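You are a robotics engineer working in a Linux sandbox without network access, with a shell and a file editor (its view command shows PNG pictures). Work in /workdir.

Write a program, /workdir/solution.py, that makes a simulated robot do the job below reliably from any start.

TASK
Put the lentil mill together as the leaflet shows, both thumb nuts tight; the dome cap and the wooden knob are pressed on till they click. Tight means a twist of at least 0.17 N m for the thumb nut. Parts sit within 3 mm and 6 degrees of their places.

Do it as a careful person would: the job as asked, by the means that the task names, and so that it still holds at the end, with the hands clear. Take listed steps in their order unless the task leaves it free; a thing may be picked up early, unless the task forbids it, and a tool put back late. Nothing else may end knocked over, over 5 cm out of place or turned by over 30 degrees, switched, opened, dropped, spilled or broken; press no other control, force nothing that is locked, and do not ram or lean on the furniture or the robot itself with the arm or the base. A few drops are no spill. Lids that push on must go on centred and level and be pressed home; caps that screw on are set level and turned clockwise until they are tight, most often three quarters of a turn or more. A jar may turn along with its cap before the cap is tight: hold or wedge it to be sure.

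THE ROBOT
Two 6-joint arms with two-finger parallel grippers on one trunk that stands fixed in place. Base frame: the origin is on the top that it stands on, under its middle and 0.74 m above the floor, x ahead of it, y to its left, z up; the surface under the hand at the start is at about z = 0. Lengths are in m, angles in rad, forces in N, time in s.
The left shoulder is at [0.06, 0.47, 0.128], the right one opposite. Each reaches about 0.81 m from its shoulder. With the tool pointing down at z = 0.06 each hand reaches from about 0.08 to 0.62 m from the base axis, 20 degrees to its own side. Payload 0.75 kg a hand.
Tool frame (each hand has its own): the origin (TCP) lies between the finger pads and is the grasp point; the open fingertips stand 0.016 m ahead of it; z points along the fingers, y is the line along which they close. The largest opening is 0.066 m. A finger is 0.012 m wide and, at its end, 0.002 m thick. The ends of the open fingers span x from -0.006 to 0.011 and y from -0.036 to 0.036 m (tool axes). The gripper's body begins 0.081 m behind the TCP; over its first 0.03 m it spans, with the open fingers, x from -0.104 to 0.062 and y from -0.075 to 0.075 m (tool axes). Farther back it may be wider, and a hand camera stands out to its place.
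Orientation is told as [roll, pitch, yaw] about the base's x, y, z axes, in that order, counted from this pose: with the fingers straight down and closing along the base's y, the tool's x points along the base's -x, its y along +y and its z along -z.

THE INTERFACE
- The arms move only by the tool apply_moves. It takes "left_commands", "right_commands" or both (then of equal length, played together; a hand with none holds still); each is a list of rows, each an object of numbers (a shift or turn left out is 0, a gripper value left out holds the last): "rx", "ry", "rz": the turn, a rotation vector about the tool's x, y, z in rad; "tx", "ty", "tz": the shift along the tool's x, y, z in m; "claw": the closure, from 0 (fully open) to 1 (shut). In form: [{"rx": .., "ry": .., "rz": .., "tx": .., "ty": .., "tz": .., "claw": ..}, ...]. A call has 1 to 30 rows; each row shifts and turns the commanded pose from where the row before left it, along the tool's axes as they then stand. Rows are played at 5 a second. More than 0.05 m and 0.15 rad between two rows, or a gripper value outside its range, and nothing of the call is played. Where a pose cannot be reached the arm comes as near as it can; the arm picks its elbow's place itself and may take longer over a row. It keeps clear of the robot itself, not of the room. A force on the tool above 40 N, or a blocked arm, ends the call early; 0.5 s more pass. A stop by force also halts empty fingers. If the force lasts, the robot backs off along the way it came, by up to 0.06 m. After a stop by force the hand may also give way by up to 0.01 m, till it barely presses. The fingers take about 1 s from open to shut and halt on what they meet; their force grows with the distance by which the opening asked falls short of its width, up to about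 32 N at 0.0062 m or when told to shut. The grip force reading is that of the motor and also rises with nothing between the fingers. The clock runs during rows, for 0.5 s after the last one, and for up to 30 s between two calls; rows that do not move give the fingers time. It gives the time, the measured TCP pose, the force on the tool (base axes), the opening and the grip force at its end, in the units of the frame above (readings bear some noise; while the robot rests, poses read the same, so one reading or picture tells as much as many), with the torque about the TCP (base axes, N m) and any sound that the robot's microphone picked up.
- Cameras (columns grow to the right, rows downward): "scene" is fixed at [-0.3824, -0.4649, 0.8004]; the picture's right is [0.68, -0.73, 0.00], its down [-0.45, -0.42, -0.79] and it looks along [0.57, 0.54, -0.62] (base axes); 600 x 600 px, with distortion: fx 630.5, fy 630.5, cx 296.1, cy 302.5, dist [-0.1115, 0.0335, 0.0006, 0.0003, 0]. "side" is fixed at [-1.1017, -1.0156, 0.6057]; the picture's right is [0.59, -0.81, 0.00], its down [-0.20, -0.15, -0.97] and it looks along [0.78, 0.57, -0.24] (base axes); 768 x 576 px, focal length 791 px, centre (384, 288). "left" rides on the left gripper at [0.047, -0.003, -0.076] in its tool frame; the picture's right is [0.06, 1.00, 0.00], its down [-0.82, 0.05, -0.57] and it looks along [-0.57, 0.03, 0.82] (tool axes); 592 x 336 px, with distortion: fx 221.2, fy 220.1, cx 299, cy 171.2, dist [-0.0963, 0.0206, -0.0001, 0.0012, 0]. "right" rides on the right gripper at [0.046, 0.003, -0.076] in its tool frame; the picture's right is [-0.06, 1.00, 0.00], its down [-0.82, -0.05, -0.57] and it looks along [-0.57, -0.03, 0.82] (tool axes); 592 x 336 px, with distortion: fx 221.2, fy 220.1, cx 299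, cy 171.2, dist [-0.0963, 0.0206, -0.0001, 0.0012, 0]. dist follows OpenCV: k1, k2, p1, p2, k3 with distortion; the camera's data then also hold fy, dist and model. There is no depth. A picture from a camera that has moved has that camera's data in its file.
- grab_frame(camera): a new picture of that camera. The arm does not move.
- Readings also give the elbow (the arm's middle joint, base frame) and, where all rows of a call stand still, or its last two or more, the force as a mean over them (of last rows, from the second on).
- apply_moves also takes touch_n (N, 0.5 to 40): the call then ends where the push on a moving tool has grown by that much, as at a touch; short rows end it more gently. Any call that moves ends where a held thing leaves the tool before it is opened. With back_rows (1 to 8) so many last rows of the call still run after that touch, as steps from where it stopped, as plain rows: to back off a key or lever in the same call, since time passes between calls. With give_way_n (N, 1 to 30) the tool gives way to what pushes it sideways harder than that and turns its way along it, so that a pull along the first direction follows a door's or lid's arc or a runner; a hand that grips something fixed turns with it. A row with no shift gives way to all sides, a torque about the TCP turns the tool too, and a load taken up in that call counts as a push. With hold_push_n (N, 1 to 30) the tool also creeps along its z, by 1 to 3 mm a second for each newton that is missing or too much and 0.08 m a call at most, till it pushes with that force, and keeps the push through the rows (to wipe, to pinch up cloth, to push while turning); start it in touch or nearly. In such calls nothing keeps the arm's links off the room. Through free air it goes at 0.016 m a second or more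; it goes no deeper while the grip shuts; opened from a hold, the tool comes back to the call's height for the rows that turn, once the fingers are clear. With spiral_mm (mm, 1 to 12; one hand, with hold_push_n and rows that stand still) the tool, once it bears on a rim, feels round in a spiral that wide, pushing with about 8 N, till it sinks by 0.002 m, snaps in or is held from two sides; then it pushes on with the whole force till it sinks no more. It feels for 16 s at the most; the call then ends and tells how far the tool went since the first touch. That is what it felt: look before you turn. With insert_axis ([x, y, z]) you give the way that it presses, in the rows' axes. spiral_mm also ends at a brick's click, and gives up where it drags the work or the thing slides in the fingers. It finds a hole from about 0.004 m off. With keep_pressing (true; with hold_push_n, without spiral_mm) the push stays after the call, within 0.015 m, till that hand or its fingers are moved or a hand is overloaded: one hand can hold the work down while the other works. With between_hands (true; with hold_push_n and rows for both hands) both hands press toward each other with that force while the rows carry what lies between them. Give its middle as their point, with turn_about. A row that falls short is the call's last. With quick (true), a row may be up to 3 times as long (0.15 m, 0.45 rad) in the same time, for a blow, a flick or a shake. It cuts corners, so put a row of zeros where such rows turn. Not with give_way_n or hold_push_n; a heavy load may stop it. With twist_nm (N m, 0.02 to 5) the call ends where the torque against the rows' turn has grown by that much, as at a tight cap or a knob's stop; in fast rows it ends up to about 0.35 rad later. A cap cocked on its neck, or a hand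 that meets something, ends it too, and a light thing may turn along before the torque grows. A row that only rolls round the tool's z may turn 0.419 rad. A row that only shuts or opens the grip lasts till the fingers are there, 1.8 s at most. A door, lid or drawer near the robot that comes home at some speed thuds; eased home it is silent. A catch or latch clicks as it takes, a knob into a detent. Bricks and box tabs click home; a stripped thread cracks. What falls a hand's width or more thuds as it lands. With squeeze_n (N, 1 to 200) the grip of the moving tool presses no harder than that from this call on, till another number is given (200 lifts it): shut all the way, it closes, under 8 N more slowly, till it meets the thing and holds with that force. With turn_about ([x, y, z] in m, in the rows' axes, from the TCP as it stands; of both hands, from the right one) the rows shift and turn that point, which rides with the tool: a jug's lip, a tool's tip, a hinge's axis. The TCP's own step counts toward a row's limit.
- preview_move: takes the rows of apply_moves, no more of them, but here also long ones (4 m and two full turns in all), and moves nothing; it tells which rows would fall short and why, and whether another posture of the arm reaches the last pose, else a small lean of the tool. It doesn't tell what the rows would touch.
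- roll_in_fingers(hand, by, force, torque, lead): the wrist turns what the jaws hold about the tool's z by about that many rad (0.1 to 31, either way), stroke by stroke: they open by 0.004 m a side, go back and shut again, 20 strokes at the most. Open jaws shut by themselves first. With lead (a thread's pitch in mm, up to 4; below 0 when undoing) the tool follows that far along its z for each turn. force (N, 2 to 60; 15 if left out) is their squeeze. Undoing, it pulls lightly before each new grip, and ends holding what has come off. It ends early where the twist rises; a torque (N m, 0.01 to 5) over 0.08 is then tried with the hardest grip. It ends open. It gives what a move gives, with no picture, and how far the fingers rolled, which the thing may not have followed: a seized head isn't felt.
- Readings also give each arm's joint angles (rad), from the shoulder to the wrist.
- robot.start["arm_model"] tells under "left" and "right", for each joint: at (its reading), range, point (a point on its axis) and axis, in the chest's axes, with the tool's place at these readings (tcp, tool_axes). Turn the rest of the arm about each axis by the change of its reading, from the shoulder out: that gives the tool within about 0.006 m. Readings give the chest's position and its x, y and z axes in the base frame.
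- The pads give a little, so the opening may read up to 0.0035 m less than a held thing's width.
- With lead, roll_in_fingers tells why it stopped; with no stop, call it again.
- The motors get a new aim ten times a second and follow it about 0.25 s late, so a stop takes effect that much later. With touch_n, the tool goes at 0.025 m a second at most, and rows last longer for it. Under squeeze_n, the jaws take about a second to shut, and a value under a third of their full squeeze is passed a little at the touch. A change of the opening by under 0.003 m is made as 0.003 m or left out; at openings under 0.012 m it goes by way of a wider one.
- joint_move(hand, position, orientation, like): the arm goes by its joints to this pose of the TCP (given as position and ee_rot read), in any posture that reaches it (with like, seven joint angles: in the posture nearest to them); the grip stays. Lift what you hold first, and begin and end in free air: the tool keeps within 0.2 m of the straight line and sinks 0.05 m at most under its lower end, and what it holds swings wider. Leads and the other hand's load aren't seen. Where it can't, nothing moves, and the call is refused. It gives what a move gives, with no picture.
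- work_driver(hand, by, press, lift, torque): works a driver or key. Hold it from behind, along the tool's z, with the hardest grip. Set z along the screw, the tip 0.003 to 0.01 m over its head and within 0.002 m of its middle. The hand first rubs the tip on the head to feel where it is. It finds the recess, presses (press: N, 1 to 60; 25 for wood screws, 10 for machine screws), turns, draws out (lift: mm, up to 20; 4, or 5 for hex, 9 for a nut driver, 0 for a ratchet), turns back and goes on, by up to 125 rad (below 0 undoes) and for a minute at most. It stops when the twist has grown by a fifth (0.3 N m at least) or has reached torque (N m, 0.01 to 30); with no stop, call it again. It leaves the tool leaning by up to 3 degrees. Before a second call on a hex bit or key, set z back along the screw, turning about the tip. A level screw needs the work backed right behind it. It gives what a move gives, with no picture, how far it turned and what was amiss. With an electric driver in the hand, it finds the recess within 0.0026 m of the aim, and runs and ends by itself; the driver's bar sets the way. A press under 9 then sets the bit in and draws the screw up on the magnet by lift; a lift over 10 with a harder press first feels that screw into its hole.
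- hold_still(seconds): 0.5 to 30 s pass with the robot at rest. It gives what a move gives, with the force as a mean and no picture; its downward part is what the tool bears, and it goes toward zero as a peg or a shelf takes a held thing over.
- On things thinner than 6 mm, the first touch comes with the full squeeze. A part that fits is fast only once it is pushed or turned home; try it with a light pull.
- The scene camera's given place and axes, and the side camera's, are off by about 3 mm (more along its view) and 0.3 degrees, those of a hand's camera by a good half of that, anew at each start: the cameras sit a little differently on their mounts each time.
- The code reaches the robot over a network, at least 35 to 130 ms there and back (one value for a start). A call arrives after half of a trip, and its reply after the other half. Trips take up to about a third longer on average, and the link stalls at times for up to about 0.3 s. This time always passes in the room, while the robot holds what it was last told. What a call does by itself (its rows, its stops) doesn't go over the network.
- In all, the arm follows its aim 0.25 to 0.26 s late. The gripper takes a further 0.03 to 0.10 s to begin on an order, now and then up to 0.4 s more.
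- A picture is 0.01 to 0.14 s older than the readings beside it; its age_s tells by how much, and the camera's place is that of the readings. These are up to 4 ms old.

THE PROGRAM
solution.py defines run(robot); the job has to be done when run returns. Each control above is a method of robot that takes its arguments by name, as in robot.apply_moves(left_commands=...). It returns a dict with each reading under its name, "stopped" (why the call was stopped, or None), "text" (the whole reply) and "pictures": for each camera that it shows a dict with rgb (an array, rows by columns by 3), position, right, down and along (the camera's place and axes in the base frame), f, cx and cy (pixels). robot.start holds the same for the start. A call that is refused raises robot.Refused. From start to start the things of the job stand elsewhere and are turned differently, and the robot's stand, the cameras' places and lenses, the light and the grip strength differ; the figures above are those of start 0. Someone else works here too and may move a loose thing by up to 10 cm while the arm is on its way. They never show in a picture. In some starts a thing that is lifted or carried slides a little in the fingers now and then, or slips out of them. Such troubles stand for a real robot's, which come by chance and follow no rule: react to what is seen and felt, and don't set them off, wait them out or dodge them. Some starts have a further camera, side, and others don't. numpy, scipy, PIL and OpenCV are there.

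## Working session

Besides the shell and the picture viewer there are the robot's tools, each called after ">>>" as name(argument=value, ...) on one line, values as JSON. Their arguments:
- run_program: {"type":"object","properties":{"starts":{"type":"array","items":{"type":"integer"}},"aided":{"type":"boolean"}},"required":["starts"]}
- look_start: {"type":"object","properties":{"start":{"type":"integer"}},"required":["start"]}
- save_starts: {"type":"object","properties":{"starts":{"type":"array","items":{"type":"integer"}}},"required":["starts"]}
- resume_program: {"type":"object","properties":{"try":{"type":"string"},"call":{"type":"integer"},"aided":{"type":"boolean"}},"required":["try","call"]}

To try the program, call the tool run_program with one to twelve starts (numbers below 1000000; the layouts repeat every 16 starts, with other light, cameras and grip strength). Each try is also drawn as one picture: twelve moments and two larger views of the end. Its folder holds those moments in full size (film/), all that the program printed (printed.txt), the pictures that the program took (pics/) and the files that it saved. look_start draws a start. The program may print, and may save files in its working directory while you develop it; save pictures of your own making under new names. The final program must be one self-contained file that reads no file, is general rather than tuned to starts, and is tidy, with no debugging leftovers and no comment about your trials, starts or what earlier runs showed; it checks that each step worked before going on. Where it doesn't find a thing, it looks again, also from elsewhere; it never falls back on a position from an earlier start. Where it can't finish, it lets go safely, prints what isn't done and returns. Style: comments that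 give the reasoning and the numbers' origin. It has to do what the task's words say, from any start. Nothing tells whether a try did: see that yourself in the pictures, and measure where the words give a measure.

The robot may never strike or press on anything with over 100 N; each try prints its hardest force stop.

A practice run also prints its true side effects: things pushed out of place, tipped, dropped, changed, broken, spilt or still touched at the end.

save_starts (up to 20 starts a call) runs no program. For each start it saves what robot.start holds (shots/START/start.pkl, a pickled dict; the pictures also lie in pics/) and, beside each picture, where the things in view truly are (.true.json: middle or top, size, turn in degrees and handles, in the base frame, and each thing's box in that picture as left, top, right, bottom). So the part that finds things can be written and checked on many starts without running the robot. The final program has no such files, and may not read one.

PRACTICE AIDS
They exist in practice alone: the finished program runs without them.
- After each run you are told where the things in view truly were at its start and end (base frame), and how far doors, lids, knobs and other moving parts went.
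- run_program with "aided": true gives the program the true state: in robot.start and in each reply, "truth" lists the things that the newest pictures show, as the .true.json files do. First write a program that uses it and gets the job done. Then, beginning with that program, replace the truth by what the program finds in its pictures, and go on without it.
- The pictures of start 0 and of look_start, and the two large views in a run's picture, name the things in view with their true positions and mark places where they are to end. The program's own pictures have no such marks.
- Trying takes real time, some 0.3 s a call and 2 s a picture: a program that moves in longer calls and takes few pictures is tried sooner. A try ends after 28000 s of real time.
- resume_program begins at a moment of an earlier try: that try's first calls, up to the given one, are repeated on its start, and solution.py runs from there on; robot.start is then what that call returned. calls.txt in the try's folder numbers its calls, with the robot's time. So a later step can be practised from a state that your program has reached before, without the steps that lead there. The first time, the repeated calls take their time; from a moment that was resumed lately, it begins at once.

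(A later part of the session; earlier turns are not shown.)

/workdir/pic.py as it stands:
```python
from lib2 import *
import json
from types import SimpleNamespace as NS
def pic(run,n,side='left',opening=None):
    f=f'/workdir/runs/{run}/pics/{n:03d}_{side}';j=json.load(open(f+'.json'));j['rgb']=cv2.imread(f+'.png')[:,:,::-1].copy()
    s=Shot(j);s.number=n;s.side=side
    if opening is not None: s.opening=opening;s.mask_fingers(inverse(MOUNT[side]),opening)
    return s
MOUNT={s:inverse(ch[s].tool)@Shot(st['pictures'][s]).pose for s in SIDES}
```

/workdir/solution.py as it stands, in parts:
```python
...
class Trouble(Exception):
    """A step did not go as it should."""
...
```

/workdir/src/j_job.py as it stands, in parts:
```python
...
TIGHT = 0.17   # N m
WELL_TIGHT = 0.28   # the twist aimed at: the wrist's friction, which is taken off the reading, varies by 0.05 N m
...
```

```bash
cd /workdir && export PYTHONPATH=/workdir:$PYTHONPATH OPENBLAS_NUM_THREADS=1; python3 - <<'E'
for s in (190,199,193,195,197):
    L=[l.split() for l in open(f'runs/045_start{s}/calls.txt') if l[0].isdigit()]
    t=[float(l[1]) for l in L];k=[l[3][0] for l in L]
    g=[i for i in range(len(L)) if k[i]=='g']
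    gaps=[(a,b) for a,b in zip(g,g[1:]) if b-a>45]
    for a,b in gaps:
        txt=' '.join('|' if k[i]=='j' else '%.1f'%(t[i]-t[i-1]) for i in range(a+1,b))
        print(s,b-a,'\n     '+'\n     '.join(txt.split('|')[-6:]))
E
cat > tmp/n4.py <<'E'
s=open('tmp/n2.py').read()
a=s.index('D={');b=s.index('for st_')
D='''D={177:([(204,242,60),(195,146,-59)],{0:-9,140:-146}),178:([(428,193,-164),(382,242,-101)],{0:32,140:174}),
179:([(450,204,112),(462,132,-93)],{0:20,140:-174}),180:([(447,194,62),(242,62,110)],{0:11,140:24}),
181:([(288,225,163),(195,-12,-151)],{0:74,140:76}),182:([(191,327,25),(205,8,106)],{0:106,140:4}),
183:([(324,438,-154),(396,225,-39)],{0:74,140:-126}),184:([(370,372,-115),(478,260,-65)],{240:158,100:-153}),
185:([(378,242,34),(207,21,124)],{140:-49,0:71}),186:([(272,-114,-144),(261,36,21)],{0:-149,140:-70}),
187:([(269,-86,-122),(227,151,166)],{0:-117,140:75}),188:([(235,20,-88),(471,380,80)],{0:-143,140:-2})}
'''
exec((s[:a]+D+s[b:]).replace('045_','044_'))
E
python3 tmp/n4.py
```

```text
190 96 
      3.9 1.2 1.5 6.2 0.8 1.8 1.3 
      3.8 2.6 2.7 2.6 1.2 1.5 3.7 5.0 0.8 1.5 1.2 
      3.8 1.3 1.4 1.6 0.8 1.5 1.2 
      1.0 2.3 2.6 2.7 1.2 1.5 1.0 1.0 1.1 1.0 0.9 1.4 1.2 
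      1.2 2.3 1.2 1.5 1.0 1.0 1.1 1.0 0.8 1.5 1.9 
      3.9
190 90 
      3.8 2.7 2.6 1.5 1.4 5.9 0.8 1.4 1.3 
      4.0 2.6 2.7 1.2 1.5 7.0 0.9 1.4 1.3 
      3.9 1.2 1.5 4.2 5.9 0.8 1.4 1.3 
      3.9 2.2 2.7 2.6 1.4 1.5 1.0 1.0 1.1 0.8 1.5 1.3 
      1.2 2.3 2.6 2.7 1.2 1.4 1.1 1.0 1.1 0.8 1.5 1.8 
      5.9
199 85 
      3.8 2.2 2.6 1.3 1.6 3.8 0.9 1.4 1.2 
      3.8 2.3 1.2 1.4 5.5 0.8 1.4 1.2 
      3.8 1.3 1.4 4.3 5.5 0.9 1.4 1.2 
      3.8 2.2 2.7 1.2 1.6 1.1 1.0 0.8 1.4 1.3 
      1.0 2.3 2.6 1.3 1.4 1.0 1.0 0.9 1.4 1.8 
      4.6
199 105 
      4.0 2.6 2.7 1.4 1.4 4.4 3.5 0.8 1.4 1.2 
      3.8 2.8 2.6 1.2 1.5 4.9 0.8 1.5 1.2 
      1.5 2.2 2.6 2.7 1.2 1.6 1.1 1.0 1.0 1.1 0.8 1.8 1.2 
      1.2 2.7 2.6 2.6 1.5 1.4 1.0 1.1 0.8 1.4 1.9 
      4.5 
      4.2
193 104 
      3.8 1.3 1.4 4.6 0.9 1.4 1.3 
      3.9 2.6 2.7 2.6 2.7 1.2 1.5 2.6 4.9 0.8 1.5 1.2 
      3.8 2.7 1.2 1.4 2.4 0.9 1.4 1.3 
      1.3 2.2 2.7 2.6 1.3 1.4 1.1 1.0 1.0 1.1 0.8 1.5 1.2 
      1.2 2.3 2.6 1.3 1.4 1.1 1.0 1.0 0.9 1.4 1.9 
      6.7 0.8
193 113 
      3.8 1.5 1.4 6.7 0.8 1.4 1.3 
      4.0 2.6 2.7 2.6 2.7 1.2 1.5 5.0 3.6 0.9 1.4 1.3 
      3.9 2.6 2.7 2.6 2.7 1.4 1.5 4.0 0.8 1.5 1.2 
      1.2 2.3 2.6 1.3 1.4 1.0 1.1 1.0 1.1 0.8 1.5 1.2 
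      1.4 2.6 2.7 2.6 2.7 1.2 1.5 1.0 1.1 1.0 1.0 0.9 1.4 1.5 
      6.8 1.9
195 100 
      3.8 2.1 2.6 1.1 1.4 3.7 0.8 1.3 1.2 
      3.8 2.6 1.1 1.4 4.1 5.6 0.9 1.3 1.2 
      3.7 2.5 2.6 2.6 1.1 1.4 1.3 0.7 1.4 1.1 
      0.9 2.2 2.7 2.6 1.1 1.4 0.9 1.0 0.9 0.8 1.3 1.2 
      1.1 2.2 1.1 1.4 0.9 1.0 1.0 0.7 1.4 1.7 
      5.7
195 144 
      1.3 2.6 1.2 1.3 0.9 1.0 0.8 1.3 1.2 
      1.2 2.5 1.2 1.3 1.0 0.9 0.8 1.3 1.2 
      1.0 2.5 2.6 2.6 2.5 1.4 1.5 1.0 0.9 0.8 1.3 1.2 
      1.1 2.6 2.5 2.6 1.3 1.4 0.9 1.0 0.9 1.0 0.9 0.8 1.3 1.8 
      4.2 
      3.3
197 82 
      3.8 2.6 2.6 1.4 1.4 3.8 0.8 1.3 1.2 
      3.8 2.6 1.2 1.6 5.8 0.8 1.4 1.2 
      3.8 2.6 2.6 1.2 1.4 3.8 0.8 1.3 1.2 
      3.8 2.6 1.2 1.4 2.8 4.9 0.8 1.4 1.2 
      3.8 2.2 2.6 2.6 1.4 1.4 0.9 1.0 0.8 1.4 1.8 
      6.7
197 107 
      3.7 2.6 2.6 1.3 1.4 5.0 0.8 1.4 1.2 
      3.7 2.6 2.6 1.2 1.4 5.8 0.8 1.4 1.2 
      3.8 2.6 2.7 2.6 2.6 1.2 1.4 1.6 6.7 0.8 1.4 1.2 
      2.6 2.2 2.6 2.6 2.6 1.2 1.4 1.0 1.0 1.0 0.8 1.3 1.2 
      1.3 2.2 1.1 1.4 1.0 1.0 1.1 0.8 1.4 1.8 
      4.9
177 [(0, 1, 21), (140, 1, 26)]
178 [(0, 1, 44), (140, 1, 25)]
179 [(0, 1, 18), (140, 1, 21)]
180 [(0, 1, 21), (140, 2, 26)]
181 [(0, 1, 31), (140, 2, 28)]
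182 [None, (140, 2, -30)]
183 [(0, 1, 28), (140, 1, 27)]
184 [(240, 1, 28), (100, 1, 29)]
185 [(140, 1, 23), (0, 2, 8)]
186 [None, (140, 2, 32)]
187 [(0, 2, 22), (140, 1, 30)]
188 [(0, 2, 27), (140, 1, 24)]
```

```bash
cd /workdir && cmp solution.py old/final_045.py && grep -n "def tighten" -A95 src/j_job.py | head -220
```

```text
273:    def tighten(self, arm, friction):
274-        """Turns on in short, brisk steps, in which the pads slip least; gives the twist that the nut took at each."""
275-        twists = [0.0]
276-        while len(twists) < 6 and np.mean(twists[-2:]) < WELL_TIGHT and twists[-1] < WELL_TIGHT + 0.08:
277-            arm.roll(arm.aim_q[5] + 0.2 * arm.chain.senses[5], twist_nm=1.0)
278-            twists.append(arm.twist - friction)
279-            # Once the pads slip the nut gets no tighter, and they would walk off it.
280-            slipping = max(twists) > max(0.15, twists[-1] + 0.08) or arm.opening < NUT_ON_STUD.width - 0.003
281-            if slipping or arm.reply['stopped']:
282-                break
283-        log('   tighten', friction, ' '.join('%.2f' % t for t in twists), brief(arm))  # DEV
284-        return twists
285-
286-    def screw_on(self, arm, place):
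287-        """Turns the nut down in strokes of the wrist, and tightens it."""
288-        if not self.wiggle(arm, place, 0.009, 0.0):
289-            raise Trouble('the nut does not go onto its stud')
290-        part, frictions, passes, seated = arm.held, [], 0, False
291-        left = NUT_TURNS
292-        if part.on_stud:
293-            left = np.clip((part.place[2, 3] - place[2, 3] - 0.0015) / NUT_PITCH, 0, NUT_TURNS)
294-        part.on_stud = True
295-        try:
296-            for stroke in range(18):
297-                if stroke or left < NUT_TURNS or abs(arm.grip[0, 3]) > 0.002:
298-                    frictions.append(self.regrip(arm, place, max(0.0, left) * NUT_PITCH))
299-                start = arm.q[5]
300-                if seated:
301-                    twists = self.tighten(arm, np.median(frictions))
302-                    # Readings scatter by 0.04 N m, so it takes two: in a row, or from two strokes if the pads slip.
303-                    passes += max(twists) > TIGHT + 0.03
304-                    if np.mean(twists[-2:]) >= WELL_TIGHT or passes == 2:
305-                        break
306-                    seated = passes or max(twists) > 0.12
307-                else:
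308-                    seated = self.run_down(arm, (left - 0.3) * 2 * np.pi)
309-                left -= abs(arm.q[5] - start) / (2 * np.pi)
310-                log('   rolled', left, arm.twist, arm.force, arm.opening * 1e3, seated)  # DEV
311-            else:
312-                raise Trouble('the nut does not get tight')
313-        finally:
314-            self.release(arm, place, 'perched')
315-        part.state = 'fitted'
316-
317-    # ---- the crank, which turns freely with the spindle
318-
319-    def survey_spindle(self):
320-        """The crank's square has 4 degrees of play, and the parts rubbed down the spindle may have turned it."""
321-        spindle, cone = self.part(SPINDLE), self.part(CONE)
322-        place, turns = self.rig.mill @ spindle.seat, np.radians(np.arange(-45, 45, 3))
323-        evidence = np.zeros(len(turns))
324-        for yaw in (-0.8, -1.5):   # the hopper's spokes hide the cone from straight ahead
325-            shot = self.look_from(self.left, frame(apply(place, 0.106 * UP), hand_axes(yaw)))
326-            if shot is not None:
327-                info, others = belief(shot, 0.0008, (0.01, 0.01, 0.02)), self.screens(shot, spindle, cone)
328-                evidence += [Sight(shot, SPINDLE_TOP, inverse(shot.pose) @ place @ frame(yaw=t), info, others=others,
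329-                                   reaches=(3, 2, 2)).evidence() for t in turns]
330-            if shot is not None: keep(shot, 'spin')  # DEV
331-        # The sights are good to 4 degrees: short of that it most likely stands as it was put in.
332-        turned = turns[(evidence - 0.001 * abs(turns)).argmax()]
333-        self.spindle_turn = turned * (abs(turned) > 0.07)
334-        log('   spindle turn', np.degrees(turned), evidence.max(), np.median(evidence), evidence[15], shot and [t['yaw'] for t in shot.truth or [] if t['name'] == 'spindle'])  # DEV
335-
336-    def wind_back(self, arm, place):
337-        """Turns the held crank, which is on the spindle at place, to where it belongs; gives that pose."""
338-        turned = yaw_of(inverse(self.rig.mill @ arm.held.seat) @ place)
339-        if abs(turned) < 0.03:
340-            return place
341-        stops = [place @ frame(yaw=-t) @ inverse(place) @ arm.pose for t in np.linspace(0, turned, 4)]
342-        for start, stop in zip(stops, stops[1:]):
343-            arm.glide(stop, speed=0.02, start=start, rest=0)
344-        return place @ frame(yaw=-turned)
345-
346-    def swing(self):
347-        """How far the crank is turned from its place."""
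348-        crank = self.part(CRANK)
349-        return yaw_of(inverse(self.rig.mill @ crank.seat) @ crank.place)
350-
351-    def sight_crank(self, shot, mill, model=CAPPED_CRANK, turns=np.arange(-np.pi, np.pi, 0.05), bends=(0.0,)):
352-        """Fits the crank at one of turns, bent down by one of bends; None if it isn't made out."""
353-        crank = self.part(CRANK)
354-        guesses = [mill @ crank.seat @ frame(yaw=t) @ CRANK_SAG @ frame(R=turn((0, bend, 0)))
355-                   for t in turns for bend in bends]
356-        # The spindle has a millimetre of play.
357-        sight = seek(shot, model, guesses, belief(shot, (0.001, 0.001, 0.0007), (0.01, 0.01, 0.1)), 3,
358-                     self.screens(shot, crank, self.part(CAP), *self.those('perched')), 10, rank=Sight.evidence)
359-        log_sight('crank', crank, sight, shot, sight and gap(sight.place, mill @ crank.seat @ CRANK_SAG) * 1e3)  # DEV
360-        return sight if sight and sight.score > 0.4 and sight.count > 70 else None   # blurred, it scores 0.45
361-
362-    def survey_crank(self):
363-        """Looks down on the crank, from one side after another, and sees whether the knob is still on it."""
364-        crank, knob = self.part(CRANK), self.part(KNOB)
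365-        for yaw in (0.0, -1.5, -0.7, 0.7):
366-            shot = self.view(self.left, (self.rig.mill @ crank.seat)[:3, 3], yaw, 0.0, 0.16)
367-            bare = shot and self.sight_crank(shot, self.rig.mill)
368-            knobbed = shot and knob.state == 'perched' and self.sight_crank(shot, self.rig.mill, KNOBBED_CRANK)
```

```bash
cd /workdir && grep -n "TIGHT" src/*.py src/0_head.txt; cat tmp/n2.py; ls tmp/n*.py; ls -d tries/* 2>/dev/null | tail -5; ls
```

```text
src/j_job.py:12:TIGHT = 0.17   # N m
src/j_job.py:13:WELL_TIGHT = 0.28   # the twist aimed at: the wrist's friction, which is taken off the reading, varies by 0.05 N m
src/j_job.py:276:        while len(twists) < 6 and np.mean(twists[-2:]) < WELL_TIGHT and twists[-1] < WELL_TIGHT + 0.08:
src/j_job.py:303:                    passes += max(twists) > TIGHT + 0.03
src/j_job.py:304:                    if np.mean(twists[-2:]) >= WELL_TIGHT or passes == 2:
from pic import *
import os
# start: (x,y,yaw) of both nuts; end: {stud y: yaw}
D={189:([(461,373,-56),(490,43,156)],{0:-172,140:-122}),190:([(331,279,68),(417,387,79)],{190:-65,50:5}),
191:([(440,353,-31),(170,135,-49)],{140:-120,0:-104}),192:([(208,186,-146),(363,484,163)],{50:129,190:81}),
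193:([(204,242,60),(195,146,-59)],{0:-6,140:-140}),194:([(428,194,-164),(382,242,-101)],{140:97,0:159}),
195:([(450,204,112),(462,132,-93)],{0:21,140:-171}),196:([(447,194,62),(242,62,110)],{0:12,140:28}),
197:([(288,225,163),(195,-12,-151)],{0:68,140:14}),198:([(191,327,25),(205,8,106)],{140:-58,0:52}),
199:([(324,438,-154),(396,225,-39)],{0:88,140:-125}),200:([(370,372,-115),(478,260,-65)],{240:159,100:-148})}
for st_,(nuts,end) in D.items():
    d=f'runs/045_start{st_}/pics';seq=[]
    for f in sorted((f for f in os.listdir(d) if f.endswith(('left.json','right.json'))),key=lambda f:int(f.split('_')[0])):
        j=json.load(open(f'{d}/{f}'));side=f.split('_')[1][:-5]
        cam=frame(j['position'],np.array([j['right'],j['down'],j['along']]).T)
        seq.append((side,cam@inverse(MOUNT[side]),f))
    out=[]
    for x,y,yaw in nuts:
        p=np.array([x,y])*1e-3;i=0;res=None;carries=0
        while i<len(seq)-2:
            side,t,f=seq[i]
            if t[2,3]<0.036 and np.linalg.norm(apply(t,(0,0,0.009))[:2]-p)<0.02:
                k=i+1
                if seq[k][1][2,3]>0.09: k+=1
                t2=seq[k][1];R=t2[:3,:3]@t[:3,:3].T
                yaw+=np.degrees(np.arctan2(R[1,0]-R[0,1],R[0,0]+R[1,1]));p=apply(t2,(0,0,0.009))[:2];i=k;carries+=1
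                if t2[2,3]>0.09:
                    ys=min(end,key=lambda v:abs(v-p[1]*1e3))
                    res=(ys,carries,round((yaw-end[ys]+180)%360-180)) if abs(ys-p[1]*1e3)<15 and abs(p[0]-0.345)<0.02 else 'lost track';break
            i+=1
        out.append(res)
    print(st_,out)
tmp/n2.py
tmp/n3.py
tmp/n4.py
bias.py
big.py
build.sh
cold.py
d1.py
d2.py
d3.py
d4.py
dev.py
dev.txt
devlog.py
dm.py
dm2.py
dm3.py
dr.py
droop.py
dt.py
e0.py
e1.py
e10.py
e11.py
e2.py
e3.py
e4.py
e5.py
e6.py
e7.py
e8.py
e9.py
ed.py
embed.py
fake.py
final.py
fing1.py
fr1.py
fr2.py
k_fit.py
kin0.py
lib0.py
lib1.py
lib2.py
m_fit.py
m_fit2.py
m_try.py
mill_all.py
mill_xy.py
mv.py
noise.py
nuts.py
off.py
old
p1.py
p2.py
p3.py
p4.py
p5.py
p6.py
p7.py
p8.py
p9.py
pic.py
pics
pm.py
q1.py
q2.py
q3.py
q4.py
q5.py
q6.py
q7.py
q8.py
r1.py
rep.py
rp.py
rs.py
runs
rv.py
rw.py
shots
show.sh
sim.py
sim2.py
sim3.py
sl.py
sl2.py
sl3.py
solution.py
src
start0
t1.py
t10.py
t11.py
t12.py
t2.py
t3.py
t4.py
t5.py
t6.py
t7.py
t8.py
t9.py
tab.py
tail1.py
tail2.py
tail3.py
tail4.py
tail_drop.py
tmp
v1.py
v2.py
vw.py
```

```bash
cd /workdir && sed -n 1,30p src/j_job.py && sed -n 215,273p src/j_job.py && grep -n "def roll" -A25 src/*.py | head -60
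```

```text
# ----------------------------------------------------------------------------
# Fitting a part
# ----------------------------------------------------------------------------

# The point of a part that meets its counterpart first (mm above its origin).
MOUTHS = {SPINDLE: -12, HOPPER: 26.2}
NUT_PITCH, NUT_TURNS = 0.001, 6   # from the thread's start to the seat
HOME_GAP = 0.004   # a part that has come as near as this to its seat drops onto it when let go
JAMMED = 0.08   # rad; a part that sticks at such a slant has to come off again
TIGHT = 0.17   # N m
WELL_TIGHT = 0.28   # the twist aimed at: the wrist's friction, which is taken off the reading, varies by 0.05 N m
WRIST_END = 2.95   # rad; its range ends at 3.14
CRANK_PLAY = 0.15   # rad; a crank that has swung by less is set right by the hand that presses its knob


def clicked(sounds):
    return any(word in sounds for word in ('snap', 'click'))


class Fitting(Handling):
    """Bringing each part to its seat."""

    crank_seen = True     # the crank has not been touched since its heading was last known
    spindle_turn = None   # how far the spindle is turned from square with the mill, where that is known

    def mill_in(self, shot):
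        """The mill's pose as this shot has it: what is seen beside it is then free of the arm's errors."""
        mill = Sight(shot, MILL, inverse(shot.pose) @ self.rig.mill, belief(shot, 0.0005, 0.002),

        def slide(x):
            arm.glide(self.drawer_pose(arm, place, steer + (x, 0, 0)), speed=0.025,
                      start=self.drawer_pose(arm, place, steer + (where()[0], 0, 0)))

        while True:
            before = where()[0]
            last = end - before < 0.016
            slide(end + (0.007 if end == 0 else 0.003) if last else before + 0.013)
            at = where()
            log('   fed', at * 1e3, steer * 1e3, arm.force)  # DEV
            stuck, inside = last or at[0] - before < 0.005, at[0] > -0.085
            if stuck and (at[0] > end - 0.004 or not sideways):
                return at[0]
            if inside:
                track[1:] = 0, max(track[2], 0.0012) + 0.0007 * stuck
            else:
                # It has met a side of the opening. Raised now, its back end would meet the top as well.
                track[1:] = sideways[0] if sideways else 0, min(track[2], at[2]) - 0.0003
            if stuck:
                slide(at[0] - 0.006)
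                sideways.pop(0)
            steer[1:] += np.array([0.6 if inside else 0.9, 0.6]) * (track - at)[1:]
            steer = steer.clip(track - 0.003, track + 0.003)

    # ---- the thumb nuts

    def regrip(self, arm, place, level):
        """Lets go of the nut, turns the hand back above it, and grips it again on the stud's axis.

        Gives the twist that the empty wrist's own friction reads as.
        """
        arm.relax()   # else a finger would stay on the nut, and draw it off if its thread has not yet taken
        arm.fingers(NUT_ON_STUD.width + 0.008)
        arm.dip(-0.011, 0.03)
        arm.anchor()
        arm.roll(-WRIST_END * arm.chain.senses[5])
        friction = -arm.twist
        tool = lifted(frame(place[:3, 3]) @ grip_pose(NUT_ON_STUD, yaw_of(arm.pose @ frame(R=HAND_DOWN)), 0.0), level)
        arm.poise(tool, (0, 0, 0.012), 0.011, 1.2 * MM)
        arm.dip(arm.pose[2, 3] - tool[2, 3], 0.03)
        log('   regrip', friction, arm.miss(tool, (0, 0, 0.012)) * 1e3, gap(tool, arm.pose)[3:] * 1e3)  # DEV
        arm.fingers(0.0)
        if not NUT_ON_STUD.fits(arm.opening):
            raise Trouble('the nut is not in the fingers')
        arm.grip = inverse(arm.pose) @ lifted(place, level)
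        return friction

    def run_down(self, arm, free):
        """One stroke of the wrist: quick for the free rad that are sure to be left, then slow. Tells if it stopped."""
        clockwise = arm.chain.senses[5]
        for end, step in ((min(WRIST_END, arm.q[5] * clockwise + free), 0.4), (WRIST_END, 0.12)):
            if end > arm.q[5] * clockwise + 0.05:
                arm.roll(end * clockwise, step, twist_nm=0.08)
                if arm.reply['stopped']:
                    return True
        return False

    def tighten(self, arm, friction):
src/f_arm.py:236:    def roll(self, wrist, step=0.4, **options):
src/f_arm.py-237-        """Turns the last joint alone, to the reading wrist."""
src/f_arm.py-238-        end = np.r_[self.aim_q[:5], wrist]
src/f_arm.py-239-        self.play(list(np.linspace(self.aim_q, end, 2 + int(abs(wrist - self.aim_q[5]) / step))[1:]) + [end], **options)
src/f_arm.py-240-
src/f_arm.py-241-    def relax(self):
src/f_arm.py-242-        """Takes any push off, so that the hand stays where it is when the fingers open."""
src/f_arm.py-243-        self.play([self.q + self.trim])
src/f_arm.py-244-
src/f_arm.py-245-    def fingers(self, width, squeeze=200):
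src/f_arm.py-246-        self.play([self.aim_q] * 3, width, squeeze_n=squeeze)
src/f_arm.py-247-
src/f_arm.py-248-    def look(self):
src/f_arm.py-249-        reply = self.robot.grab_frame(camera=self.side)
src/f_arm.py-250-        self.listen(reply)
src/f_arm.py-251-        shot = Shot(reply['pictures'][self.side])
src/f_arm.py-252-        shot.truth = note_truth(reply)  # DEV
src/f_arm.py-253-        q = self.chain.solve(shot.pose @ inverse(self.rig.mounts[self.side]), self.q)
src/f_arm.py-254-        self.q = self.q if q is None else q
src/f_arm.py-255-        shot.side, shot.q, shot.opening = self.side, self.q, self.opening
src/f_arm.py-256-        self.rig.place(shot)
src/f_arm.py-257-        return shot
```

```bash
cd /workdir && ls runs | sed 's/_start.*//' | uniq -c | tail -20; grep -h "tighten" runs/04[0-3]*/printed.txt | cut -c1-110 | tail -90
```

```text
      1 025
      1 026
     12 027
     12 028
      4 029
     12 030
     12 031
     12 032
     12 033
      1 035
      1 036
     12 037
     12 038
     12 039
      1 040
     12 041
      4 042
      4 043
     12 044
     12 045
```

```bash
cd /workdir && cat nuts.py; for r in 039 041; do for d in runs/${r}_*; do echo "== $d"; grep -h "tighten" $d/printed.txt | cut -c1-70; done; done 2>/dev/null | head -150; export PYTHONPATH=/workdir OPENBLAS_NUM_THREADS=1; python3 nuts.py 'runs/039_*'; python3 nuts.py 'runs/041_*'
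```

```text
from lib2 import *
import re
for d in sorted(glob.glob(sys.argv[1])):
    last={};first={};aims=[x[0] for x in loadall(d+'/sights.pkl') if x[1]=="held" and x[2]=="thumb nut"]
    with open(d+'/shots.pkl','rb') as f:
        while 1:
            try: s=pickle.load(f)
            except EOFError: break
            for t in s['truth'] or []:
                if t['name']=='thumb nut' and abs(t['centre'][2]-0.098)<0.002: last[round(t['centre'][1]/0.01)]=t['yaw']
                if t['name']=='thumb nut' and s['number'] in aims and t['centre'][2]>0.105: first[round(t['centre'][1]/0.01)]=t['yaw']
    txt=open(d+'/dev.txt').read();peaks=[];turns=[];F=np.median([float(x) for x in re.findall(r'opening \S+ \S+ (\S+)',txt)])
    for blk in txt.split('STEP thumb nut')[1:]:
        peaks.append([max([float(x) for x in re.findall(r'-?\d\.\d+',l.split('stopped')[0])[1:]]) for l in blk.split('STEP')[0].split('\n') if 'tighten' in l])
    print(d[5:],F,[(float((first[min(first,key=lambda j:abs(j-k))]-last[k]+180)%360-180),p) for k,p in zip(sorted(last,reverse=True),peaks)])
== runs/039_start153
== runs/039_start154
== runs/039_start155
== runs/039_start156
== runs/039_start157
== runs/039_start158
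== runs/039_start159
== runs/039_start160
== runs/039_start161
== runs/039_start162
== runs/039_start163
== runs/039_start164
== runs/041_start165
== runs/041_start166
== runs/041_start167
== runs/041_start168
== runs/041_start169
== runs/041_start170
== runs/041_start171
== runs/041_start172
== runs/041_start173
== runs/041_start174
== runs/041_start175
== runs/041_start176Traceback (most recent call last):
  File "/workdir/nuts.py", line 1, in <module>
    from lib2 import *
  File "/workdir/lib2.py", line 1, in <module>
    import pickle,sys,numpy as np,glob,cv2;cv2.setNumThreads(1)
    ^^^^^^^^^^^^^^^^^^^^^^^^^^^^^^^^^^^^^^
ModuleNotFoundError: No module named 'cv2'
Traceback (most recent call last):
  File "/workdir/nuts.py", line 1, in <module>
    from lib2 import *
  File "/workdir/lib2.py", line 1, in <module>
    import pickle,sys,numpy as np,glob,cv2;cv2.setNumThreads(1)
    ^^^^^^^^^^^^^^^^^^^^^^^^^^^^^^^^^^^^^^
ModuleNotFoundError: No module named 'cv2'
```

```bash
cd /workdir && export PYTHONPATH=/workdir:$PYTHONPATH OPENBLAS_NUM_THREADS=1; ls runs/041_start165 | head -20; for r in 039 041; do for d in runs/${r}_*; do echo "== $d"; grep -h "tighten" $d/dev.txt | cut -c1-70; done; done 2>/dev/null | head -150;  timeout 100 python3 nuts.py 'runs/039_*'; timeout 100 python3 nuts.py 'runs/041_*'
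```

```text
calls.txt
dev.txt
film
film.png
moves.pkl
pics
printed.txt
rig.pkl
shots.pkl
sights.pkl
solution.py
states.pkl
== runs/039_start153
   tighten 0.095 0.00 0.20 0.34 0.30 
   tighten 0.09 0.00 0.25 0.39 
== runs/039_start154
   tighten 0.09 0.00 0.12 0.29 0.37 
   tighten 0.08 0.00 0.34 0.07 
   tighten 0.08 0.00 0.39 
== runs/039_start155
   tighten 0.085 0.00 0.20 -0.04 
   tighten 0.08 0.00 0.06 0.16 -0.13 
   tighten 0.085 0.00 0.20 0.20 0.21 0.08 
   tighten 0.09 0.00 0.24 0.16 
   tighten 0.105 0.00 0.13 0.24 0.07 
   tighten 0.11 0.00 0.01 0.32 0.21 
== runs/039_start156
   tighten 0.09 0.00 0.32 0.10 
   tighten 0.09 0.00 0.25 0.01 
   tighten 0.1 0.00 0.28 0.04 
   tighten 0.09 0.00 0.22 0.10 
== runs/039_start157
   tighten 0.105 0.00 0.05 0.28 0.27 0.04 
   tighten 0.11 0.00 0.09 0.06 0.26 -0.04 
   tighten 0.11 0.00 0.26 0.20 0.06 
   tighten 0.11 0.00 0.24 0.24 0.07 
== runs/039_start158
   tighten 0.115 0.00 0.15 0.26 0.11 
   tighten 0.11 0.00 0.10 0.29 0.24 0.21 -0.14 
   tighten 0.11 0.00 0.23 0.22 0.10 
   tighten 0.11 0.00 0.16 0.16 0.14 0.06 
   tighten 0.105 0.00 0.14 0.19 0.10 
   tighten 0.1 0.00 0.19 0.23 0.11 
== runs/039_start159
   tighten 0.095 0.00 0.27 0.30 
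   tighten 0.095 0.00 -0.01 0.27 0.29 0.04 
   tighten 0.09 0.00 0.06 0.23 -0.07 
== runs/039_start160
   tighten 0.095 0.00 0.01 0.19 0.31 0.30 
   tighten 0.095 0.00 0.11 0.27 -0.01 
   tighten 0.09 0.00 0.03 0.23 0.01 
== runs/039_start161
== runs/039_start162
   tighten 0.13 0.00 0.07 0.13 0.20 0.05 
   tighten 0.13 0.00 -0.02 0.15 0.25 0.01 
   tighten 0.13 0.00 0.09 0.10 0.27 0.04 
== runs/039_start163
== runs/039_start164
== runs/041_start165
   tighten 0.07 0.00 0.14 0.29 0.35 
   tighten 0.08 0.00 0.17 0.31 0.39 
== runs/041_start166
   tighten 0.09 0.00 0.33 0.36 
   tighten 0.07 0.00 0.10 0.29 0.42 
== runs/041_start167
   tighten 0.08 0.00 0.16 0.32 0.18 
   tighten 0.08 0.00 0.03 0.35 0.18 
   tighten 0.075 0.00 0.26 0.35 
== runs/041_start168
   tighten 0.105 0.00 0.31 0.27 
   tighten 0.1 0.00 0.29 0.36 
== runs/041_start169
   tighten 0.09 0.00 0.27 0.27 0.15 
   tighten 0.085 0.00 0.21 0.27 0.15 
   tighten 0.085 0.00 0.15 0.29 0.28 
== runs/041_start170
== runs/041_start171
   tighten 0.075 0.00 0.16 0.32 0.28 
   tighten 0.1 0.00 0.11 0.24 0.16 
   tighten 0.1 0.00 0.08 0.29 -0.03 
== runs/041_start172
   tighten 0.09 0.00 0.05 0.18 0.32 0.30 
   tighten 0.105 0.00 0.00 0.18 0.21 0.00 
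   tighten 0.1 0.00 0.18 0.04 
   tighten 0.095 0.00 0.18 -0.07 
   tighten 0.09 0.00 0.16 0.06 
   tighten 0.09 0.00 0.23 0.04 
== runs/041_start173
   tighten 0.1 0.00 0.14 0.25 0.28 0.02 
   tighten 0.1 0.00 0.14 0.12 0.36 0.02 
   tighten 0.09 0.00 0.12 0.33 0.28 stops so far: 1
== runs/041_start174
   tighten 0.11 0.00 0.25 0.31 
   tighten 0.125 0.00 0.17 0.18 0.05 
   tighten 0.12 0.00 0.08 0.29 0.28 
== runs/041_start175
   tighten 0.1 0.00 0.18 0.10 
   tighten 0.1 0.00 0.21 0.08 
   tighten 0.1 0.00 0.23 0.05 
   tighten 0.11 0.00 0.06 0.32 0.22 
   tighten 0.11 0.00 0.07 0.19 0.04 
   tighten 0.11 0.00 0.06 0.17 0.23 0.12 
== runs/041_start176
   tighten 0.075 0.00 0.03 0.27 0.38 
   tighten 0.09 0.00 0.24 0.33 
039_start153 33.0 [(28.0, [0.34]), (29.0, [0.39])]
039_start154 29.0 [(29.0, [0.37]), (39.0, [0.34, 0.39])]
039_start155 25.0 [(23.0, [0.2, 0.16, 0.21, 0.24]), (23.0, [0.24, 0.32])]
039_start156 25.8 [(36.0, [0.32, 0.25]), (20.0, [0.28, 0.22])]
039_start157 27.9 [(25.0, [0.28, 0.26]), (26.0, [0.26, 0.24])]
039_start158 22.1 [(23.0, [0.26, 0.29]), (12.0, [0.23, 0.16, 0.19, 0.23])]
039_start159 30.9 [(32.0, [0.3]), (29.0, [0.29, 0.23])]
039_start160 32.1 [(28.0, [0.31]), (22.0, [0.27, 0.23])]
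039_start161 28.95 []
039_start162 27.0 [(23.0, [0.2, 0.25, 0.27])]
039_start163 26.0 []
039_start164 28.9 []
041_start165 32.849999999999994 [(27.0, [0.35]), (28.0, [0.39])]
041_start166 31.85 [(29.0, [0.36]), (30.0, [0.42])]
041_start167 25.9 [(26.0, [0.32, 0.35]), (26.0, [0.35])]
041_start168 33.0 [(28.0, [0.31]), (28.0, [0.36])]
041_start169 23.9 [(24.0, [0.27, 0.27]), (25.0, [0.29])]
041_start170 33.0 []
041_start171 21.0 [(25.0, [0.32]), (22.0, [0.24, 0.29])]
041_start172 23.9 [(25.0, [0.32]), (24.0, [0.21, 0.18, 0.18, 0.16, 0.23])]
041_start173 33.1 [(28.0, [0.28, 0.36]), (28.0, [0.33])]
041_start174 28.1 [(23.0, [0.31]), (23.0, [0.18, 0.29])]
041_start175 20.8 [(21.0, [0.18, 0.21, 0.23]), (23.0, [0.32, 0.19, 0.23])]
041_start176 32.9 [(26.0, [0.38]), (25.0, [0.33])]
```

```bash
cd /workdir && export PYTHONPATH=/workdir:$PYTHONPATH OPENBLAS_NUM_THREADS=1; python3 tmp/n2.py; grep -n "STEP thumb nut" -A70 runs/039_start158/dev.txt | cut -c1-170 | tail -95; grep -n "NUT_ON_STUD =" -B2 -A3 src/*.py; grep -n "^NUT = " -A12 src/*.py
```

```text
189 [(0, 1, 27), (140, 2, 23)]
190 [(190, 1, 28), (50, 1, 14)]
191 [(140, 1, 29), (0, 1, 26)]
192 [(50, 1, 26), (190, 1, 23)]
193 [(0, 1, 18), (140, 1, 19)]
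194 [(140, 1, 25), (0, 1, 26)]
195 [(0, 1, 18), (140, 1, 19)]
196 [(0, 1, 20), (140, 2, 22)]
197 [(0, 1, 37), (140, 2, 30)]
198 [(140, 2, 23), (0, 1, 23)]
199 [(0, 1, 14), (140, 1, 26)]
200 [(240, 1, 27), (100, 1, 24)]
234-   #71 held 0.8 88 [351.  187.6 118.3] -60 [-0.   0.   0.  -0.  -0.9  0. ] T[346, 189, 125] -38 1
235-   #71 aim 0.59 222 [ 0.1 -0.  -0.1 -0.7 -0.3 -0.3] 
236-   #72 held 0.77 88 [349.6 188.5 102. ] -60 [-0.   0.   0.   0.1 -0.6  0. ] T[345, 190, 109] -38 0
237-   #72 aim 0.55 204 [ 0.1 -0.1 -0.1 -0.8  0.1  0.2] 
238-   settle 0 [ 0.3 -1.5  1.1]
239-   settle 1 [0.5 0.5 0.9]
240-   over [-0.4 -0.7 13.4 -3.  -3.8 -2.9]
241-   dipped [-0.8 -0.   7.8  8.7  5.7 -2.9] [-3.9  3.1  3.7] 
242-   rolled 5.56 0.14 [-8.1  6.2  5.2] 22.0 False
243-   settle 0 [ 0.5 -1.4  3.4]
244-   settle 1 [ 0.2 -0.2 -1.4]
245-   regrip 0.12 [-0.6  0.6 -0.8] [6.3 4.9 0.7]
246-   rolled 4.624 0.18 [-3.   0.6  1. ] 22.0 False
247-   settle 0 [-0.6  0.1  1.4]
248-   regrip 0.11 [-0.3 -0.1  0.8] [ 1.1  0.1 -0. ]
249-   rolled 3.688 0.14 [ 0.1 -1.7  2.9] 23.1 False
250-   regrip 0.11 [0.2 0.2 1.1] [-2.2  1.5 -5. ]
251-   rolled 2.751 0.1 [-3.4  1.7  0.6] 22.0 False
252-   regrip 0.13 [0.8 0.1 1.9] [-7.5 -3.2 -5.1]
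253-   rolled 1.814 0.15 [-1.6  0.6 -0.2] 22.0 False
254-   settle 0 [-0.5 -1.2  1.7]
255-   settle 1 [ 0.8 -0.4 -0.4]
256-   regrip 0.17 [ 0.5 -0.1  0.5] [-4.7 -0.1  0.9]
--
272:STEP thumb nut loose 1 682.9
273-  plan thumb nut 0.0 [array([0., 0.]), array([  0. , -60.3])]
274-   #73 loose 0.74 146 [421.9 384.7   1. ] 0  T[417, 387, 8] 79 0
275-   arrive [ 2.  -0.4  2.3] [-1.8 -8.2 -2.2]
276-   arrive [ 0.2 -0.8 -0.5] [-2.9  1.8  3.7]
277-   opening 22.7 23.7 22.1
278-   #74 held 0.8 89 [421.8 384.7   1. ] 0 [ 0.4  0.1  0.  -0.  -0.7 -0.3] T[417, 387, 8] 79 0
279-   CHECK thumb nut held 404
280-ROUND thumb nut held 2 694.4
281-   #75 held 0.74 90 [351.9  48.8 120.6] -60 [-0.   0.   0.2  0.2 -0.1 -0. ] T[348, 51, 128] 20 1
282-   #75 aim 0.65 84 [-0.   0.1 -0.   0.  -0.3 -0.3] 
283-   #76 held 0.74 90 [350.3  48.4 102.2] -60 [ 0.  -0.   0.   0.   0.7  0. ] T[346, 50, 109] 19 0
284-   #76 aim 0.64 64 [ 0.2 -0.1  0.   0.1  0.   0.1] 
285-   settle 0 [ 0.6 -0.2  2.4]
286-   settle 1 [ 1.2 -2.3  0.8]
287-   settle 2 [-0.8  0.5 -0.6]
288-   settle 3 [-0.1  0.3  1.3]
289-   over [ 0.2 -0.4 13.  -3.6 -1.   1.2]
290-   dipped [ 0.3 -0.9 12.5 -5.3 -2.2  1.2] [-0.8  1.   6.3] 
291-   felt  since the first touch: [-0.0003, -0.0004, -0.0051] | stopped in row 5 (left hand): it sank and bears again, or is held from two sides; the commanded pose is 
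292-   #77 held 0.75 86 [349.   47.8  96.5] -60 [ 1.1 -0.  -0.   0.1 -1.4 -0. ] T[345, 50, 104] 28 0
293-   wiggle 0 [-0.2 -0.1  6.9 -1.1  1.2  0.2] [ 1.4 -2.   1.4]
294-   rolled 5.53 0.11 [-0.8  1.9  4.6] 22.0 False
295-   settle 0 [-1.  -1.3  0.8]
296-   settle 1 [0.1 0.5 0.9]
297-   regrip 0.1 [ 0.4 -0.   0.5] [-2.8  0.2 -0.2]
298-   rolled 4.593 0.08 [-5.8  6.9 -0.7] 22.7 False
299-   regrip 0.09 [ 0.2  0.1 -0.7] [-4.1  0.7 -5. ]
300-   rolled 3.656 0.13 [-1.1  0.3  3.5] 22.7 False
301-   settle 0 [ 1.  -1.1  1. ]
302-   settle 1 [ 0.7 -0.8  1. ]
303-   regrip 0.13 [-0.9  0.5 -2.2] [ 8.9  8.5 -0.2]
304-   rolled 2.72 0.13 [-0.2  2.1  3.4] 22.0 False
305-   settle 0 [-0.6 -0.1  1. ]
306-   regrip 0.1 [-1.  -0.2  0.3] [ 0.5  2.8 -0.9]
307-   rolled 1.784 0.09 [ 1.6 -2.7  5.3] 22.7 False
308-   regrip 0.11 [ 0.6 -0.7  0.3] [-5.9 -0.1 -6. ]
309-   rolled 0.847 0.13 [-6.3  7.4  0.4] 22.7 False
310-   regrip 0.11 [ 0.3  0.3 -2.1] [-1.3  1.9 -4. ]
311-   rolled -0.09 0.28 [-5.5  7.8 -0.1] 22.0 False
312-   settle 0 [-0.1 -1.   1. ]
313-   regrip 0.12 [-0.5 -0.5 -1.2] [ 2.5  5.8 -1.2]
314-   !! stopped in row 3 (left hand): the torque grew by the amount asked; the commanded pose is now the measured one
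315-   rolled -0.122 -0.23 [ 2.  -2.6  1.5] 22.0 True
316-   settle 0 [-0.8 -1.6  2.2]
317-   settle 1 [-0.2  0.6 -1.1]
318-   regrip 0.11 [-0.7  1.1 -0.1] [ 3.7  3.  -2. ]
319-   tighten 0.11 0.00 0.23 0.22 0.10 
320-   rolled -0.216 0.21 [-4.3  3.2  0.4] 21.3 1
321-   settle 0 [-0.7 -1.2  1.3]
322-   settle 1 [ 1.6 -0.3  0.1]
323-   settle 2 [-1.  -0.3  0.5]
324-   regrip 0.08 [-1.2  0.9 -0.7] [5.1 4.7 2. ]
325-   tighten 0.11 0.00 0.16 0.16 0.14 0.06 
326-   rolled -0.342 0.17 [-3.7 -1.  -0.3] 12.9 1
327-   settle 0 [-1.3 -0.7  0.7]
328-   settle 1 [ 1.6 -0.5  1.2]
329-   settle 2 [0.6 0.6 0.6]
330-   regrip 0.1 [0.  1.4 0.8] [1.2 1.2 2.1]
331-   tighten 0.105 0.00 0.14 0.19 0.10 
332-   rolled -0.436 0.21 [-5.4  6.2  0.4] 21.3 1
333-   settle 0 [-0.1 -0.4  1.5]
334-   regrip 0.1 [-1.1 -0.4 -1.2] [ 2.5  5.8 -0.9]
335-   tighten 0.1 0.00 0.19 0.23 0.11 
336-   CHECK spacer collar loose 533
337-STEP spacer collar loose 1 916.4
338-  plan spacer collar 0.074 [array([   0., -150.]), array([  0. , -60.3])]
339-   #78 loose 0.72 156 [300.1 -39.9   0.4] 0  T[296, -38, 5] -8 0
340-   arrive [0.8 0.4 0.2] [ 1.1  0.4 -0.6]
341-   opening 19.9 21.0 22.2
342-   #79 held 0.73 101 [300.  -39.9   0.5] 0 [-1.1  0.1 -0.2 -0.1 -1.5  1.8] T[296, -38, 5] -8 0
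src/b_models.py-184-                                    rims=range(6), pitch=1)),
src/b_models.py-185-           0, Hold((0, 0, 15), 23.7, 7, leans=(0,), ahead=1.0), Hold((0, 0, 13), 23.7, 5), tilts=[45, 90, 180])
src/b_models.py:186:NUT_ON_STUD = Hold((0, 0, 15), 23.7, 8, ahead=0.0)
src/b_models.py-187-COLLAR = Kind('spacer collar', Model(Lathe([(10.55, 0), (10.55, 9.8), (5.15, 9.8), (5.15, 0), (10.55, 0)],
src/b_models.py-188-                                           rims=[0, 1, 2], pitch=1)), 0, Hold((0, 0, 7), 21, 2), tilts=[90])
src/b_models.py-189-CRANK = Kind('mill crank', crank_model(), 1, Hold((25, 0, 8), 11, 2.5, ALONG), Hold((45, 0, 8), 11, 2.5, ALONG),
src/b_models.py:183:NUT = Kind('thumb nut', Model(Lathe([(3.6, 0), (6.8, 0), (6.8, 5), (11.7, 5), (11.7, 15), (3.1, 15), (3.6, 0)],
src/b_models.py-184-                                    rims=range(6), pitch=1)),
src/b_models.py-185-           0, Hold((0, 0, 15), 23.7, 7, leans=(0,), ahead=1.0), Hold((0, 0, 13), 23.7, 5), tilts=[45, 90, 180])
src/b_models.py-186-NUT_ON_STUD = Hold((0, 0, 15), 23.7, 8, ahead=0.0)
src/b_models.py-187-COLLAR = Kind('spacer collar', Model(Lathe([(10.55, 0), (10.55, 9.8), (5.15, 9.8), (5.15, 0), (10.55, 0)],
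src/b_models.py-188-                                           rims=[0, 1, 2], pitch=1)), 0, Hold((0, 0, 7), 21, 2), tilts=[90])
src/b_models.py-189-CRANK = Kind('mill crank', crank_model(), 1, Hold((25, 0, 8), 11, 2.5, ALONG), Hold((45, 0, 8), 11, 2.5, ALONG),
src/b_models.py-190-             Hold((0, 0, 8), 21, 2.5), Hold((CRANK_LENGTH, 0, 20), 6.8, 13.5), tilts=[190],
src/b_models.py-191-             rolls=[90, -90, 115, -115])
src/b_models.py-192-CAP = Kind('dome cap', Model(dome(0)), 0, Hold((0, 0, 6), 17, 2), tilts=[90, 180])
src/b_models.py-193-KNOB = Kind('wooden knob', Model(knob_body(0, 0)), 0, Hold((0, 0, 18), 26.6, 11), tilts=[71, 88, 127, 180])
src/b_models.py-194-KNOB_HEIGHT = 0.0292
src/b_models.py-195-RING_BODY, RING_LUGS = Model(RING.model.shapes[0]), Model(*RING.model.shapes[1:])
```

```bash
cd /workdir && export PYTHONPATH=/workdir:$PYTHONPATH OPENBLAS_NUM_THREADS=1; python3 - <<'EOF'
p='src/j_job.py';s=open(p).read()
a="""                    # Readings scatter by 0.04 N m, so it takes two: in a row, or from two strokes if the pads slip.
                    passes += max(twists) > TIGHT + 0.03
                    if np.mean(twists[-2:]) >= WELL_TIGHT or passes == 2:
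"""
b="""                    # Readings scatter by 0.04 N m, so it takes two in a row or, if the pads slip, three strokes.
                    passes += max(twists) > TIGHT + 0.03
                    if np.mean(twists[-2:]) >= WELL_TIGHT or passes == 3:
"""
assert a in s; s=s.replace(a,b)
a="""            else:
                raise Trouble('the nut does not get tight')
"""
b="""            else:
                if passes < 2:   # a weak grip may not show the twist a third time
                    raise Trouble('the nut does not get tight')
"""
assert a in s; s=s.replace(a,b)
open(p,'w').write(s)
EOF
python3 final.py; diff old/final_045.py solution.py; cp solution.py old/final_046.py; cp -r src old/src_046; python3 -c "import ast;ast.parse(open('solution.py').read())"
```

```text
2962 lines
unused top []
unused methods []
unread attrs set()
unused local edges 124 ['eye']
unused local hides 127 ['eye']
unused local edges 251 ['eye']
2571c2571
<                     # Readings scatter by 0.04 N m, so it takes two: in a row, or from two strokes if the pads slip.
---
>                     # Readings scatter by 0.04 N m, so it takes two in a row or, if the pads slip, three strokes.
2573c2573
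<                     if np.mean(twists[-2:]) >= WELL_TIGHT or passes == 2:
---
>                     if np.mean(twists[-2:]) >= WELL_TIGHT or passes == 3:
2580c2580,2581
<                 raise Trouble('the nut does not get tight')
---
>                 if passes < 2:   # a weak grip may not show the twist a third time
>                     raise Trouble('the nut does not get tight')
```

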